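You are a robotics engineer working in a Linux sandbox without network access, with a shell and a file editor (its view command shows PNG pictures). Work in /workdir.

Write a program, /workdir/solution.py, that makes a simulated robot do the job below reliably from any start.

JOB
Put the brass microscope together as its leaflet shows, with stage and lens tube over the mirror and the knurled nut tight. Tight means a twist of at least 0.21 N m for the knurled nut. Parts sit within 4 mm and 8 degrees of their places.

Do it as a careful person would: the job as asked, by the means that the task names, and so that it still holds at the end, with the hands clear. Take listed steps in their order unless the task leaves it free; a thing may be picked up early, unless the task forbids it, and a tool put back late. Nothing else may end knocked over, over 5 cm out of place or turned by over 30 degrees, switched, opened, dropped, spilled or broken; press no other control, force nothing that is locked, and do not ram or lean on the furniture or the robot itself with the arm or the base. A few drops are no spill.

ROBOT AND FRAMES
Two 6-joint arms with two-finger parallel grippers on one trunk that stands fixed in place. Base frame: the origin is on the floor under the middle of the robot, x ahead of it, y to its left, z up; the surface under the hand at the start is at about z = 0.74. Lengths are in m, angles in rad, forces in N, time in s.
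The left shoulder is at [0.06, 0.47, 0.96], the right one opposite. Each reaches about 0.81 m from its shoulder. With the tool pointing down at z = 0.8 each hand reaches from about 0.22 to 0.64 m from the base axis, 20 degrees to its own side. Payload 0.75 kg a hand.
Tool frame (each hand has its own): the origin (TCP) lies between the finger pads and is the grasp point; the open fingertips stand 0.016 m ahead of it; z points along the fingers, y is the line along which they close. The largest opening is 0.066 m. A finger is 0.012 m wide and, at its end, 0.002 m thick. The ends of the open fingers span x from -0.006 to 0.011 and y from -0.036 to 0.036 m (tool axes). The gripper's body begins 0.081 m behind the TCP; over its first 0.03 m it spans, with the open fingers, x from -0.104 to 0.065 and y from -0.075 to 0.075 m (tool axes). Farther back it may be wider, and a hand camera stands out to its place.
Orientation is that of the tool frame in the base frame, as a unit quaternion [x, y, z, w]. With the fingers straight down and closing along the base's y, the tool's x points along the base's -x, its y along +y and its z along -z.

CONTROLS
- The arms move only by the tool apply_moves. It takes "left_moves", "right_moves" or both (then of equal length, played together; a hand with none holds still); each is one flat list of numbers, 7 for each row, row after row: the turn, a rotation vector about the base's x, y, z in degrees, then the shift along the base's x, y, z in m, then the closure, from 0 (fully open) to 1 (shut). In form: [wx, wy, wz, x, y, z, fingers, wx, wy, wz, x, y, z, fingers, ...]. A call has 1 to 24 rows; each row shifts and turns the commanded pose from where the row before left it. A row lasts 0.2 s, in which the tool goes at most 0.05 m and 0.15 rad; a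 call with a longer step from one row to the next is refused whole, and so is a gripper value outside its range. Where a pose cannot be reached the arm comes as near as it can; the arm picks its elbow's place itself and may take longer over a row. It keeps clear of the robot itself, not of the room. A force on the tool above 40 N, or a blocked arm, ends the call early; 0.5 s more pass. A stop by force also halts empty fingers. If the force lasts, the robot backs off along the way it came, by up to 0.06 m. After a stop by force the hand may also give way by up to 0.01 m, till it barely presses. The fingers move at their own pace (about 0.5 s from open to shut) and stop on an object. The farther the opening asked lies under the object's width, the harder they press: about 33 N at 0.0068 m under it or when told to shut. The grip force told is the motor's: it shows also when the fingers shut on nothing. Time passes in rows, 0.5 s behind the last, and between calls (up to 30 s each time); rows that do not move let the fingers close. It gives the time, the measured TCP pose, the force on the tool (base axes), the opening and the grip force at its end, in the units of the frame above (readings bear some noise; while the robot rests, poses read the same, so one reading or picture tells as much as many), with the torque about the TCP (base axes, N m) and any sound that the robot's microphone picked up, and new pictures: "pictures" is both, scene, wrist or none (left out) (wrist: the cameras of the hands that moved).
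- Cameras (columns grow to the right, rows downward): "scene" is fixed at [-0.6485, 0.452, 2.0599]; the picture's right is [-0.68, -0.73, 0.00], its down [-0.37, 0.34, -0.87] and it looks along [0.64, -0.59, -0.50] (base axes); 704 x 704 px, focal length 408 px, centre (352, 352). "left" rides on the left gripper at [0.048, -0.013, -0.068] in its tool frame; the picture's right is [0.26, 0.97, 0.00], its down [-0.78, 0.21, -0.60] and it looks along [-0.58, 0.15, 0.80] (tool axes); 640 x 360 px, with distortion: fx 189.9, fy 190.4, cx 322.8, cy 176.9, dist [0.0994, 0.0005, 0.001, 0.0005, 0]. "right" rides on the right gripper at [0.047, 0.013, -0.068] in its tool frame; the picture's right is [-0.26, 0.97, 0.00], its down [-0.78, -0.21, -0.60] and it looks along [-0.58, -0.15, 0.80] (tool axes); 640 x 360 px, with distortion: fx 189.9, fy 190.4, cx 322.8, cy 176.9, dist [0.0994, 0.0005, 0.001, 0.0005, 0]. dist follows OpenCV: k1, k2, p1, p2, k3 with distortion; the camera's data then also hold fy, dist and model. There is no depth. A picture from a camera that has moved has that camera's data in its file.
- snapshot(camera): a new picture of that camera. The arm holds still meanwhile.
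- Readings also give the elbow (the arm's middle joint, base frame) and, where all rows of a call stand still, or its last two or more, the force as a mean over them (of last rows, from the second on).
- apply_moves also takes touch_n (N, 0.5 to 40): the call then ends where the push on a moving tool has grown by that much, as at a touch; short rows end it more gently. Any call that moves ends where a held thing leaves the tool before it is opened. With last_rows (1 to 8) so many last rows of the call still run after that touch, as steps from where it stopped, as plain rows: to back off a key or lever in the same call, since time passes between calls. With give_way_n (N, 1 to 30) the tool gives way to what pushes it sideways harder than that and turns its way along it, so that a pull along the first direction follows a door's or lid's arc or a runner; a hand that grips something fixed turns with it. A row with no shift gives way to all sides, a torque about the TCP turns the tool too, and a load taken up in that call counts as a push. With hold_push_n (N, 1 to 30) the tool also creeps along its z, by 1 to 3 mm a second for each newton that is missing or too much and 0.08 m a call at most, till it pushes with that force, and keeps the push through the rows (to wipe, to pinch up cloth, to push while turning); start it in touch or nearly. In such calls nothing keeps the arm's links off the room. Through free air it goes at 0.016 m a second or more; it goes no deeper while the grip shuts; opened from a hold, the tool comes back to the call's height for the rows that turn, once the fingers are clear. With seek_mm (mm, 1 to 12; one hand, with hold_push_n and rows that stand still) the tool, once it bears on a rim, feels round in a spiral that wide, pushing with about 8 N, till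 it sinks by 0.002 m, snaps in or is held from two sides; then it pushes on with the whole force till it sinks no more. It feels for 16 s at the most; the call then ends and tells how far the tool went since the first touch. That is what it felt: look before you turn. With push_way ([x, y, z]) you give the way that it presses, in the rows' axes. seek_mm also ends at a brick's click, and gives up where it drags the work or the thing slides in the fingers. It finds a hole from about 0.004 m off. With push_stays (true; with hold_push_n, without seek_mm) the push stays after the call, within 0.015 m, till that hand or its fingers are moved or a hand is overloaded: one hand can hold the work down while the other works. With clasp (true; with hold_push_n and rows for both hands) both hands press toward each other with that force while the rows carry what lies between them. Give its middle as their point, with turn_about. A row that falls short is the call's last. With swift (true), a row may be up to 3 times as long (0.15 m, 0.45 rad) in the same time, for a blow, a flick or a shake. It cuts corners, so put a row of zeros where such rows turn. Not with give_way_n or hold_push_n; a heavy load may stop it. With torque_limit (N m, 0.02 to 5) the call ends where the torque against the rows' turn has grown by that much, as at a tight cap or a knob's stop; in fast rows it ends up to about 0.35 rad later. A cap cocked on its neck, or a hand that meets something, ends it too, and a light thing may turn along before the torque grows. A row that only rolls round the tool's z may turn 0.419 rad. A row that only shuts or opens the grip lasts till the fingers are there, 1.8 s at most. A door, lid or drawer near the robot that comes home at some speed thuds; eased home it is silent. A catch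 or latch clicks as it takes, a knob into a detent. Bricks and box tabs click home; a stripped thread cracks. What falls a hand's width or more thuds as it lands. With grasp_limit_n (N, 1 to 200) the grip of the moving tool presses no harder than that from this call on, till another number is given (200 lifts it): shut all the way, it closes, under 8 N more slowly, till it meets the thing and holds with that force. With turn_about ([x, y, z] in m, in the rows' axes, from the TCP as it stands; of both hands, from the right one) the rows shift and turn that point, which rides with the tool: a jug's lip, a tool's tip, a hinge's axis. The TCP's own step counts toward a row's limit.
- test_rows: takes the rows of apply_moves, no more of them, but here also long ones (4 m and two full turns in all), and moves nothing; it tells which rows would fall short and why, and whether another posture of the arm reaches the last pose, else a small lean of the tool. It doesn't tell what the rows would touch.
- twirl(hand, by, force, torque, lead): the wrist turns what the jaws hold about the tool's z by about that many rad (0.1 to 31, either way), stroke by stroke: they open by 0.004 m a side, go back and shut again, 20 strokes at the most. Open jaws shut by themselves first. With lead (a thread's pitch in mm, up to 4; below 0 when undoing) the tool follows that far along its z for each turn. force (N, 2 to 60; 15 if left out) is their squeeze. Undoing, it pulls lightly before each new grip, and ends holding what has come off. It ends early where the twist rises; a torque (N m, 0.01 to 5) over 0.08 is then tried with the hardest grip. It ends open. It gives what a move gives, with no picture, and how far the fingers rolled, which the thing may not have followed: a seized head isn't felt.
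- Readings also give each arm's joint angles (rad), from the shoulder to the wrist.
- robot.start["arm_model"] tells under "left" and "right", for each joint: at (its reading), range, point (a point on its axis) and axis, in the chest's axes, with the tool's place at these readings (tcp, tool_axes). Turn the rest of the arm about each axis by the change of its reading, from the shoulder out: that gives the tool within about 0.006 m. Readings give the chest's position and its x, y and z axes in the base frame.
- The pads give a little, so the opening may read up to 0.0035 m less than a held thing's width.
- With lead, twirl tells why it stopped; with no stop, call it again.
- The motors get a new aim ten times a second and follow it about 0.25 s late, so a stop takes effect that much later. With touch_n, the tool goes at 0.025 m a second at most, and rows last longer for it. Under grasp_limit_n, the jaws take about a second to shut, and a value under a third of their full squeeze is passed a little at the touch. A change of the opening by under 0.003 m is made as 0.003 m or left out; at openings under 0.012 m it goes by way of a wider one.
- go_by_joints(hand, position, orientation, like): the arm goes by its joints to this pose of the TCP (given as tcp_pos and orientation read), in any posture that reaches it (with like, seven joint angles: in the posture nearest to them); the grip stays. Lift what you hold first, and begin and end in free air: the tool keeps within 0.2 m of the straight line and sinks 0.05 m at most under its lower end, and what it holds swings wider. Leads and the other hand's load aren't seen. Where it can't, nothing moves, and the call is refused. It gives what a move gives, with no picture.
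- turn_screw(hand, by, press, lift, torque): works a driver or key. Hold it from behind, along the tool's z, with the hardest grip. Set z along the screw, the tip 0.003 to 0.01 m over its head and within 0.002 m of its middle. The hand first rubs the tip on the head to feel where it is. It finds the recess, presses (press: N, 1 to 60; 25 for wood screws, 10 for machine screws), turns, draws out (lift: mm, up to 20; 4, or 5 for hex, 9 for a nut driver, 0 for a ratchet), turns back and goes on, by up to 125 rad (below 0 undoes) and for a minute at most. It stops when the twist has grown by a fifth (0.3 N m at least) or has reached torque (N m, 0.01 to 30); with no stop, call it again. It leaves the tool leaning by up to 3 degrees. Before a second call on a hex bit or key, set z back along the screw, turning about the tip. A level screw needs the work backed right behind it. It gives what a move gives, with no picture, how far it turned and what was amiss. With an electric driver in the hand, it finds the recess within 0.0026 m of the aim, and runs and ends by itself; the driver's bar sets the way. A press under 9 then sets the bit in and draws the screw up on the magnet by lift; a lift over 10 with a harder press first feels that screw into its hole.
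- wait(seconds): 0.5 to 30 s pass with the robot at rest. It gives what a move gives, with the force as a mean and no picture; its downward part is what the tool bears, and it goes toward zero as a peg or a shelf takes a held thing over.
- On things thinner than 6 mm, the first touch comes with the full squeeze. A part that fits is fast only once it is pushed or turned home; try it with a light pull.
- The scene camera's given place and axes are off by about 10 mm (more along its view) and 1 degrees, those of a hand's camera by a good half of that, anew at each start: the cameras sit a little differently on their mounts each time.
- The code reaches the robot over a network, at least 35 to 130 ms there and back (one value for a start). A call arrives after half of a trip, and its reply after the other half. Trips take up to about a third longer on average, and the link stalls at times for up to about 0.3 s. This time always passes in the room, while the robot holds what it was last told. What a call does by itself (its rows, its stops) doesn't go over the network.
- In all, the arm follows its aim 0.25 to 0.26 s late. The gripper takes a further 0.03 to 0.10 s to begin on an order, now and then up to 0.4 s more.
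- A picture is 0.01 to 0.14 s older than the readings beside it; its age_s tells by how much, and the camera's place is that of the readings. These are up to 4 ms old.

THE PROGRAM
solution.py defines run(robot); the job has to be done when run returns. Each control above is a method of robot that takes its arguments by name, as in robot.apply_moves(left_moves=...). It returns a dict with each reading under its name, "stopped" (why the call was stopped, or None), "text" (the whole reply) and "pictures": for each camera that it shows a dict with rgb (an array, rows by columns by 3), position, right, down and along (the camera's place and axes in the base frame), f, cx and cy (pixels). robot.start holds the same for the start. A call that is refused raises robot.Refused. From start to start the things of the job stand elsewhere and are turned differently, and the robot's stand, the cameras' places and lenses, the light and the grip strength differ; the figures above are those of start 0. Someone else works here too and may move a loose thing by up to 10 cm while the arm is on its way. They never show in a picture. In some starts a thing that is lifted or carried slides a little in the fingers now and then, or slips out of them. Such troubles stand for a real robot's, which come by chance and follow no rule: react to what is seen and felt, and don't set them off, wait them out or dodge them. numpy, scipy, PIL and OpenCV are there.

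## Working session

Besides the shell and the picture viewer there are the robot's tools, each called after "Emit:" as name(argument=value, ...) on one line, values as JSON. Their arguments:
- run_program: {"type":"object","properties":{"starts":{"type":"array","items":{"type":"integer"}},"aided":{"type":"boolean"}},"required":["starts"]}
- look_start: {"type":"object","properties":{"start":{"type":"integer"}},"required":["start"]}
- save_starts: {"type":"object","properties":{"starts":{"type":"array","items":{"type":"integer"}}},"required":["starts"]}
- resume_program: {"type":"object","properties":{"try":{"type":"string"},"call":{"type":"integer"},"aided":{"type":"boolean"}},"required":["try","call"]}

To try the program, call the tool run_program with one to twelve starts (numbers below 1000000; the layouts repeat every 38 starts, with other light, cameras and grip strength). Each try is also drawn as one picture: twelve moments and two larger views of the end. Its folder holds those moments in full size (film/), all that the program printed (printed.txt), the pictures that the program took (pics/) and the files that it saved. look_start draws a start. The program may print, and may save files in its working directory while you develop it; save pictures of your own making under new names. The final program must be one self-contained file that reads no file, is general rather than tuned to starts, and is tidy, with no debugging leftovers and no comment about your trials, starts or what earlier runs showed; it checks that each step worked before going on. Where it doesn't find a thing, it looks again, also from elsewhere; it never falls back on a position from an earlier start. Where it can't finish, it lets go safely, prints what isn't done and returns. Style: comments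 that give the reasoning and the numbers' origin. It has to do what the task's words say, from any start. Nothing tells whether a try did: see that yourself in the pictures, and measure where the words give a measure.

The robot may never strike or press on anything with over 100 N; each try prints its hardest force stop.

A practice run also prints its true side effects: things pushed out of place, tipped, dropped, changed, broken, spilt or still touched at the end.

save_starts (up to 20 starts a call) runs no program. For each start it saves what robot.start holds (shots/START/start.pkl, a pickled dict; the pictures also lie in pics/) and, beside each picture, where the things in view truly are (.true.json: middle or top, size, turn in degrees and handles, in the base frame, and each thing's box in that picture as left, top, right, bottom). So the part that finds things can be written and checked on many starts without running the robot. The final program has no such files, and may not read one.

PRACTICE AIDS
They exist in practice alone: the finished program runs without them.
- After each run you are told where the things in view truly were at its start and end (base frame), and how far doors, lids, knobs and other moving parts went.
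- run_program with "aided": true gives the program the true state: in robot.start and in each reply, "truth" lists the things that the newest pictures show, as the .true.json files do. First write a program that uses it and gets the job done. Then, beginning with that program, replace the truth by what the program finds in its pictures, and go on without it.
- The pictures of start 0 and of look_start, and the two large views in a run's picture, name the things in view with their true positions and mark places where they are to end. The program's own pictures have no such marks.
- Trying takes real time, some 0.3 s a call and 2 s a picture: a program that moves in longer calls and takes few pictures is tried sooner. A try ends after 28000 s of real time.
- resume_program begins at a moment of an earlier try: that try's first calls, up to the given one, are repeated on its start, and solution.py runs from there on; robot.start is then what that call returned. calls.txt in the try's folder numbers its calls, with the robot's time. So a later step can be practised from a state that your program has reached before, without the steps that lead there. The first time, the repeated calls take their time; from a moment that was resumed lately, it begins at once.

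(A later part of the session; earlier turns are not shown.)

```bash
cd /workdir; export OMP_NUM_THREADS=1 OPENBLAS_NUM_THREADS=1; rm -f dbg.txt; sed -i '2a print=builtins.print' dev/env2.py; head -4 dev/env2.py; (timeout 560 python3 dev/plansim.py $(seq 0 2 37) > /tmp/p0.txt 2>&1 &  timeout 560 python3 dev/plansim.py $(seq 1 2 37) > /tmp/p1.txt 2>&1; wait); sort -n /tmp/p0.txt /tmp/p1.txt
```

```text
import glob,pickle,json,sys,time,copy
for _f in sorted(glob.glob('/workdir/src/[a-z]_*.py'))+['/workdir/dev/rec.py']: exec(compile(open(_f).read(),_f,'exec'))
print=builtins.print
def load(run): return pickle.load(open(glob.glob(f'/workdir/runs/{run}*/log.pkl')[0],'rb'))
0 6s L:foo/15(-2,8,15,ax0.3) R:mir>block/30 L:mir/30 L:sta/0 L:col/0 L:arm/0 L:nut/40 L:tub/35 L:eye/30
1 3s L:foo/15(-10,2,15,ax1.0) R:mir/20 L:sta/5 R:col/35 L:arm/5 L:nut/5 L:tub/0 R:eye/30
2 3s L:foo/0(-6,-2,0,ax1.0) R:mir/15 L:sta/5^ L:col/0 L:arm/0 L:nut/10 R:tub/25 R:eye/25
3 3s L:foo/0(-2,-6,15,ax0.3) R:mir/15^ L:sta/0 L:col/5 L:arm/10 L:nut/5 L:tub/10 L:eye/0
4 5s R:arm>table/0 R:foo/45(-14,-4,0,ax1.0) R:mir/15 L:sta/30 R:col/30 R:arm/0 L:nut/25 R:tub/0 R:eye/0
5 5s R:foo/30(-10,-4,15,ax1.0) R:mir/15 L:sta>table/0 R:sta/10 R:col/0 L:arm>table/5 R:arm/0 R:nut/5^ R:tub/10 R:eye/0
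6 4s L:foo/15(-14,-10,30,ax0.9) R:mir/15 L:sta/10 L:col/25 L:arm>table/5 R:arm/20 L:nut/10 L:tub/15 L:eye/15
7 7s R:sta>table~/40 R:foo/20(-2,-6,0,ax0.0) R:mir/15 R:sta/0 R:col/5 L:arm/50 R:nut/0 R:tub/0 R:eye/5
8 3s L:foo/15(0,8,0,ax0.0) L:mir/15 L:sta/0 L:col/45 L:arm/0 L:nut/30 R:tub/60 R:eye>table/45 L:eye/0
9 3s L:foo/25(-8,0,0,ax1.0) L:mir/15 L:sta/0 L:col/0 L:arm/25 L:nut/30 L:tub/30 L:eye/0
10 26s L:arm>table/10 L:sta>table/5 L:foo/50(-8,16,0,ax0.0) R:mir>block/5 L:mir/50 L:sta/5 L:col/20 L:arm/0 L:nut/25 R:tub>table/20 L:tub/5 L:eye/0
11 3s L:mir/15 L:sta/10 L:col/5 NOPLAN arm L:nut/5 L:tub/30 L:eye/25
12 2s R:mir>block/25 L:mir/20 L:sta/10 L:col/15 L:arm/0 L:nut/25 L:tub/0 L:eye/0
13 5s R:foo/30(-10,6,15,ax1.0) R:mir/15 L:sta/5 R:col/20 L:arm>table~/30 L:arm/5 R:nut/25 R:tub/30 R:eye/15
14 2s L:foo/25(-16,-4,15,ax1.0) R:mir/15 L:sta/0 L:col/0 L:arm/15 R:nut/20 R:tub/25 R:eye/15
15 4s L:nut>table/0 L:foo/25(-12,0,15,ax1.0) R:mir/15 L:sta/20 L:col/10 L:arm/0 L:nut/0 R:tub/30 R:eye/10
16 3s L:foo/25(-12,0,15,ax1.0) R:mir/15 L:sta/5 R:col/15 L:arm/0 R:nut/15 L:tub/35 R:eye/10
17 3s L:foo/5(-10,-2,30,ax0.9) R:mir/25 L:sta/0 L:col/20 L:arm/5 R:nut/35 L:tub/0 L:eye/30
18 3s L:foo/15(-10,-4,30,ax0.9) R:mir/15 L:sta/5 L:col/25 L:arm/10 L:nut/5 R:tub/15 L:eye/15
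19 5s R:mir>block/35 L:mir/25 L:sta/0 L:col/25 L:arm/15 R:nut>table/40 L:nut/5 L:tub/0 L:eye/10
20 5s L:foo/40(-16,2,0,ax1.0) R:mir/15 L:sta/0 R:col/25 L:arm>table~/25 L:arm/5 R:nut/20 R:tub/20 R:eye/45
21 4s L:foo/40(-4,12,30,ax0.5) R:mir/20 L:sta/0 L:col/15 R:arm>table/0 L:arm/5 L:nut/15 R:tub/35 L:eye/35
22 3s L:foo/15(-8,-2,15,ax1.0) R:mir/20 L:sta/5 R:col/30 L:arm/0 L:nut/40 L:tub/5 R:eye/25
23 3s L:foo/25(-8,2,15,ax1.0) R:mir/15 L:sta/5^ L:col/10 L:arm/5^ R:nut/25 R:tub/20 L:eye/15
24 3s L:foo/40(-16,4,0,ax1.0) R:mir/15 L:sta/5 L:col/0 L:arm/0 R:nut/25 L:tub/5 R:eye/25
25 5s R:col>table/0 R:foo/30(-10,-4,0,ax1.0) R:mir/15 L:sta>table/0 L:sta/30 R:col/0 L:arm/40 L:nut/25 R:tub/30 R:eye/10
26 6s L:foo/25(-8,0,0,ax1.0) R:mir>seat/35 L:mir/15 L:sta/0 L:col/30 L:arm>table~/20 L:arm/5 L:nut/30 L:tub/40 L:eye/25
27 5s R:foo/20(-6,-2,-15,ax1.0) R:mir/15 L:sta/25 R:col/10 L:arm>table/5 R:arm/5 R:nut/5 R:tub/5 L:eye/15
28 3s L:foo/30(-16,-2,0,ax1.0) R:mir/15 L:sta/0 L:col/30 L:arm/0 L:nut/15 L:tub/10 R:eye/35
29 3s L:foo/15(-6,0,15,ax1.0) R:mir/25 L:sta/0 R:col/35 L:arm/5 L:nut/5 L:tub/20 R:eye/30
30 2s L:mir/20 L:sta/5^ L:col/0 L:arm/0 R:nut>table/30 L:nut/5 L:tub/5 L:eye/20
31 3s L:foo/25(-12,0,0,ax1.0) R:mir/15 L:sta/0 R:col/15 L:arm/25 R:nut/10^ R:tub/15 R:eye/15
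32 10s L:nut>table/0 L:arm>table/0 L:foo/50(-8,16,15,ax0.3) R:mir>block/0 L:mir/40 NOPLAN stage R:col>table/0 L:col/20 L:arm/0 L:nut/0 L:tub/10 R:eye>table/40 L:eye/5
33 5s R:sta>table/0 L:foo/25(-14,-6,0,ax1.0) R:mir/15 R:sta/5 L:col/10 L:arm/20 R:nut/20 R:tub/0 R:eye/25
34 3s L:foo/5(-6,-4,15,ax1.0) R:mir/20^ L:sta/0 L:col/5 L:arm/0 L:nut/0 L:tub/15 L:eye/40
35 6s L:foo/15(-2,8,0,ax0.0) R:mir>block/30 L:mir/50^ L:sta/10 L:col/0 L:arm/30 L:nut/50 L:tub/0 L:eye/0
36 2s L:mir/15 L:sta/0 L:col/15 L:arm/15^ L:nut/15 L:tub/30 L:eye/35
37 10s L:foo/25(-16,10,30,ax0.9) R:mir/45 L:sta/0 L:col/45 L:arm>table~/25 L:arm/5 L:nut/10 L:tub/0 L:eye/5
```

Emit:
run_program(starts=[1,3,4,6,7,9], aided=true)

```text
start 1: the program ran to its end; ended at 432 s after 254 calls; force stops 0; side effects: ms stage is still touched; picture: runs/019_start1/film.png
truly, at the start (base frame, m): swivel mirror middle [0.472, -0.093, 0.784], turned -96.0 degrees; microscope stage middle [0.316, 0.234, 0.749], turned 80.0 degrees; brass column middle [0.279, -0.148, 0.757], turned -2.0 degrees; microscope arm middle [0.509, 0.226, 0.752], turned -90.0 degrees; lens tube middle [0.261, 0.117, 0.795], turned 111.0 degrees; black eyepiece middle [0.312, -0.224, 0.756], turned -130.0 degrees; knurled nut middle [0.334, -0.007, 0.747], turned 139.0 degrees; microscope foot middle [0.463, 0.085, 0.814], turned -90.0 degrees; red plug middle [0.424, -0.297, 0.747], turned 0.0 degrees; optics block middle [0.524, -0.113, 0.757], turned -111.0 degrees; green plug middle [0.269, -0.307, 0.747], turned 0.0 degrees; blue plug middle [0.374, -0.357, 0.747], turned 0.0 degrees; yellow plug middle [0.319, -0.352, 0.747], turned 0.0 degrees
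truly, at the end (base frame, m): swivel mirror middle [0.353, 0.09, 0.77], turned -78.0 degrees; microscope stage middle [0.369, 0.096, 0.923], turned -75.0 degrees; brass column middle [0.279, -0.148, 0.757], turned -2.0 degrees; microscope arm middle [0.509, 0.226, 0.752], turned -90.0 degrees; lens tube middle [0.261, 0.117, 0.795], turned 111.0 degrees; black eyepiece middle [0.312, -0.224, 0.756], turned -130.0 degrees; knurled nut middle [0.334, -0.007, 0.747], turned 139.0 degrees; microscope foot middle [0.369, 0.095, 0.814], turned -75.0 degrees; yellow plug middle [0.319, -0.352, 0.747], turned 0.0 degrees; optics block middle [0.524, -0.114, 0.757], turned -110.0 degrees; blue plug middle [0.374, -0.357, 0.747], turned 0.0 degrees; green plug middle [0.269, -0.307, 0.747], turned 0.0 degrees; red plug middle [0.424, -0.297, 0.747], turned 0.0 degrees; microscope leaflet middle [0.786, 0.004, 0.873], turned -90.0 degrees; telegraph set middle [0.572, -0.565, 0.813], turned -90.0 degrees

start 3: the program ran to its end; ended at 514 s after 246 calls; force stops 0; side effects: ms mirror is still touched; picture: runs/019_start3/film.png
truly, at the start (base frame, m): swivel mirror middle [0.358, -0.083, 0.784], turned -56.0 degrees; microscope stage middle [0.436, 0.293, 0.749], turned 122.0 degrees; brass column middle [0.291, 0.135, 0.757], turned 97.0 degrees; microscope arm middle [0.553, 0.169, 0.752], turned 162.0 degrees; lens tube middle [0.279, -0.079, 0.795], turned -109.0 degrees; black eyepiece middle [0.282, 0.034, 0.756], turned -7.0 degrees; microscope foot middle [0.413, 0.135, 0.814], turned -90.0 degrees; optics block middle [0.411, -0.065, 0.757], turned -71.0 degrees; red plug middle [0.374, -0.247, 0.747], turned 0.0 degrees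; green plug middle [0.219, -0.257, 0.747], turned 0.0 degrees; blue plug middle [0.324, -0.307, 0.747], turned 0.0 degrees; yellow plug middle [0.269, -0.302, 0.747], turned 0.0 degrees; microscope leaflet middle [0.726, 0.034, 0.873], turned -97.0 degrees
truly, at the end (base frame, m): swivel mirror middle [0.277, -0.445, 1.012], turned -90.0 degrees; microscope stage middle [0.436, 0.293, 0.749], turned 122.0 degrees; brass column middle [0.291, 0.135, 0.757], turned 97.0 degrees; microscope arm middle [0.553, 0.169, 0.752], turned 162.0 degrees; lens tube middle [0.279, -0.079, 0.795], turned -109.0 degrees; black eyepiece middle [0.282, 0.034, 0.756], turned -7.0 degrees; knurled nut middle [0.511, 0.075, 0.747], turned -1.0 degrees; yellow plug middle [0.269, -0.302, 0.747], turned 0.0 degrees; blue plug middle [0.324, -0.307, 0.747], turned 0.0 degrees; green plug middle [0.219, -0.257, 0.747], turned 0.0 degrees; telegraph set middle [0.522, -0.515, 0.813], turned -90.0 degrees; red plug middle [0.374, -0.247, 0.747], turned 0.0 degrees

start 4: the program ran to its end; ended at 461 s after 253 calls; force stops 0; side effects: none; picture: runs/019_start4/film.png
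truly, at the start (base frame, m): swivel mirror middle [0.343, -0.178, 0.784], turned -77.0 degrees; microscope stage middle [0.456, 0.131, 0.749], turned 24.0 degrees; brass column middle [0.684, -0.216, 0.757], turned -25.0 degrees; microscope arm middle [0.367, -0.075, 0.752], turned 123.0 degrees; lens tube middle [0.524, -0.187, 0.795], turned -65.0 degrees; black eyepiece middle [0.397, -0.259, 0.756], turned 153.0 degrees; knurled nut middle [0.333, 0.14, 0.747], turned -53.0 degrees; optics block middle [0.399, -0.18, 0.757], turned -92.0 degrees; red plug middle [0.474, -0.397, 0.747], turned 0.0 degrees; green plug middle [0.319, -0.407, 0.747], turned 0.0 degrees; blue plug middle [0.424, -0.457, 0.747], turned 0.0 degrees; yellow plug middle [0.369, -0.452, 0.747], turned 0.0 degrees; microscope foot middle [0.512, -0.015, 0.814], turned -90.0 degrees
truly, at the end (base frame, m): swivel mirror middle [0.343, -0.178, 0.784], turned -77.0 degrees; microscope stage middle [0.456, 0.131, 0.749], turned 24.0 degrees; brass column middle [0.684, -0.216, 0.757], turned -25.0 degrees; microscope arm middle [0.487, -0.278, 0.752], turned 121.0 degrees; lens tube middle [0.524, -0.187, 0.795], turned -65.0 degrees; black eyepiece middle [0.397, -0.259, 0.756], turned 153.0 degrees; knurled nut middle [0.333, 0.14, 0.747], turned -53.0 degrees; green plug middle [0.319, -0.407, 0.747], turned 0.0 degrees; yellow plug middle [0.369, -0.452, 0.747], turned 0.0 degrees; blue plug middle [0.424, -0.457, 0.747], turned 0.0 degrees; red plug middle [0.474, -0.397, 0.747], turned 0.0 degrees; optics block middle [0.399, -0.18, 0.757], turned -92.0 degrees

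start 6: the program ran to its end; ended at 862 s after 607 calls; force stops 0; side effects: none; picture: runs/019_start6/film.png
truly, at the start (base frame, m): swivel mirror middle [0.469, -0.118, 0.784], turned -78.0 degrees; microscope stage middle [0.336, 0.283, 0.749], turned -130.0 degrees; brass column middle [0.58, 0.101, 0.757], turned -20.0 degrees; microscope arm middle [0.537, 0.223, 0.752], turned -44.0 degrees; lens tube middle [0.352, 0.129, 0.795], turned -62.0 degrees; black eyepiece middle [0.456, 0.178, 0.756], turned 142.0 degrees; knurled nut middle [0.273, 0.132, 0.747], turned -52.0 degrees; optics block middle [0.525, -0.121, 0.757], turned -93.0 degrees; red plug middle [0.424, -0.297, 0.747], turned 0.0 degrees; green plug middle [0.269, -0.307, 0.747], turned 0.0 degrees; microscope foot middle [0.463, 0.085, 0.814], turned -90.0 degrees; yellow plug middle [0.319, -0.352, 0.747], turned 0.0 degrees; blue plug middle [0.374, -0.357, 0.747], turned 0.0 degrees
truly, at the end (base frame, m): swivel mirror middle [0.316, -0.036, 0.77], turned -58.0 degrees; microscope stage middle [0.333, -0.026, 0.813], turned -57.0 degrees; brass column middle [0.366, -0.004, 0.839], turned -38.0 degrees; microscope arm middle [0.339, -0.02, 0.868], turned -59.0 degrees; lens tube middle [0.315, -0.035, 0.879], turned -70.0 degrees; black eyepiece middle [0.315, -0.035, 0.931], turned 93.0 degrees; knurled nut middle [0.366, -0.004, 0.881], turned -145.0 degrees; yellow plug middle [0.319, -0.352, 0.747], turned 0.0 degrees; blue plug middle [0.374, -0.357, 0.747], turned 0.0 degrees; green plug middle [0.269, -0.307, 0.747], turned 0.0 degrees; telegraph set middle [0.572, -0.565, 0.813], turned -90.0 degrees
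solution.py:1488: RuntimeWarning: Mean of empty slice.
  apart = 1 + norm(marks - marks.mean(0))
  ret = um.true_divide(

start 7: the program ran to its end; ended at 1148 s after 778 calls; force stops 0; side effects: none; picture: runs/019_start7/film.png
truly, at the start (base frame, m): swivel mirror middle [0.464, -0.192, 0.784], turned -81.0 degrees; microscope stage middle [0.56, -0.005, 0.749], turned -104.0 degrees; brass column middle [0.294, -0.019, 0.757], turned -28.0 degrees; microscope arm middle [0.56, 0.12, 0.752], turned -64.0 degrees; lens tube middle [0.272, -0.302, 0.795], turned 28.0 degrees; black eyepiece middle [0.292, -0.077, 0.756], turned -22.0 degrees; knurled nut middle [0.368, -0.242, 0.747], turned -6.0 degrees; red plug middle [0.374, -0.397, 0.747], turned 0.0 degrees; green plug middle [0.219, -0.407, 0.747], turned 0.0 degrees; blue plug middle [0.324, -0.457, 0.747], turned 0.0 degrees; yellow plug middle [0.269, -0.452, 0.747], turned 0.0 degrees; optics block middle [0.519, -0.198, 0.757], turned -96.0 degrees; microscope foot middle [0.413, -0.015, 0.814], turned -90.0 degrees
truly, at the end (base frame, m): swivel mirror middle [0.404, -0.122, 0.77], turned -61.0 degrees; microscope stage middle [0.422, -0.112, 0.813], turned -60.0 degrees; brass column middle [0.456, -0.092, 0.839], turned -16.0 degrees; microscope arm middle [0.429, -0.109, 0.868], turned -58.0 degrees; lens tube middle [0.272, -0.302, 0.795], turned 28.0 degrees; black eyepiece middle [0.292, -0.077, 0.756], turned -22.0 degrees; knurled nut middle [0.456, -0.092, 0.882], turned 69.0 degrees; yellow plug middle [0.269, -0.452, 0.747], turned 0.0 degrees; blue plug middle [0.324, -0.457, 0.747], turned 0.0 degrees; green plug middle [0.219, -0.407, 0.747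], turned 0.0 degrees; red plug middle [0.374, -0.397, 0.747], turned 0.0 degrees; telegraph set middle [0.522, -0.665, 0.813], turned -90.0 degrees; optics block middle [0.52, -0.199, 0.757], turned -96.0 degrees

start 9: the program ran to its end; ended at 815 s after 580 calls; force stops 0; side effects: none; picture: runs/019_start9/film.png
truly, at the start (base frame, m): swivel mirror middle [0.341, 0.02, 0.784], turned -101.0 degrees; microscope stage middle [0.471, 0.344, 0.749], turned -142.0 degrees; brass column middle [0.347, 0.241, 0.757], turned -155.0 degrees; microscope arm middle [0.639, 0.229, 0.752], turned -106.0 degrees; lens tube middle [0.537, 0.014, 0.795], turned 31.0 degrees; black eyepiece middle [0.478, 0.223, 0.756], turned 6.0 degrees; knurled nut middle [0.324, -0.152, 0.747], turned 75.0 degrees; optics block middle [0.392, -0.005, 0.757], turned -116.0 degrees; microscope foot middle [0.513, 0.135, 0.814], turned -90.0 degrees; green plug middle [0.319, -0.257, 0.747], turned 0.0 degrees; yellow plug middle [0.369, -0.302, 0.747], turned 0.0 degrees; red plug middle [0.474, -0.247, 0.747], turned 0.0 degrees; blue plug middle [0.424, -0.307, 0.747], turned 0.0 degrees
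truly, at the end (base frame, m): swivel mirror middle [0.469, 0.16, 0.77], turned -94.0 degrees; microscope stage middle [0.489, 0.159, 0.812], turned -93.0 degrees; brass column middle [0.528, 0.157, 0.839], turned 129.0 degrees; microscope arm middle [0.497, 0.158, 0.867], turned -92.0 degrees; lens tube middle [0.537, 0.014, 0.795], turned 31.0 degrees; black eyepiece middle [0.481, 0.219, 0.757], turned 9.0 degrees; knurled nut middle [0.529, 0.157, 0.887], turned -114.0 degrees; yellow plug middle [0.369, -0.302, 0.747], turned 0.0 degrees; green plug middle [0.319, -0.257, 0.747], turned 0.0 degrees; red plug middle [0.474, -0.247, 0.747], turned 0.0 degrees; telegraph set middle [0.622, -0.515, 0.813], turned -90.0 degrees
```

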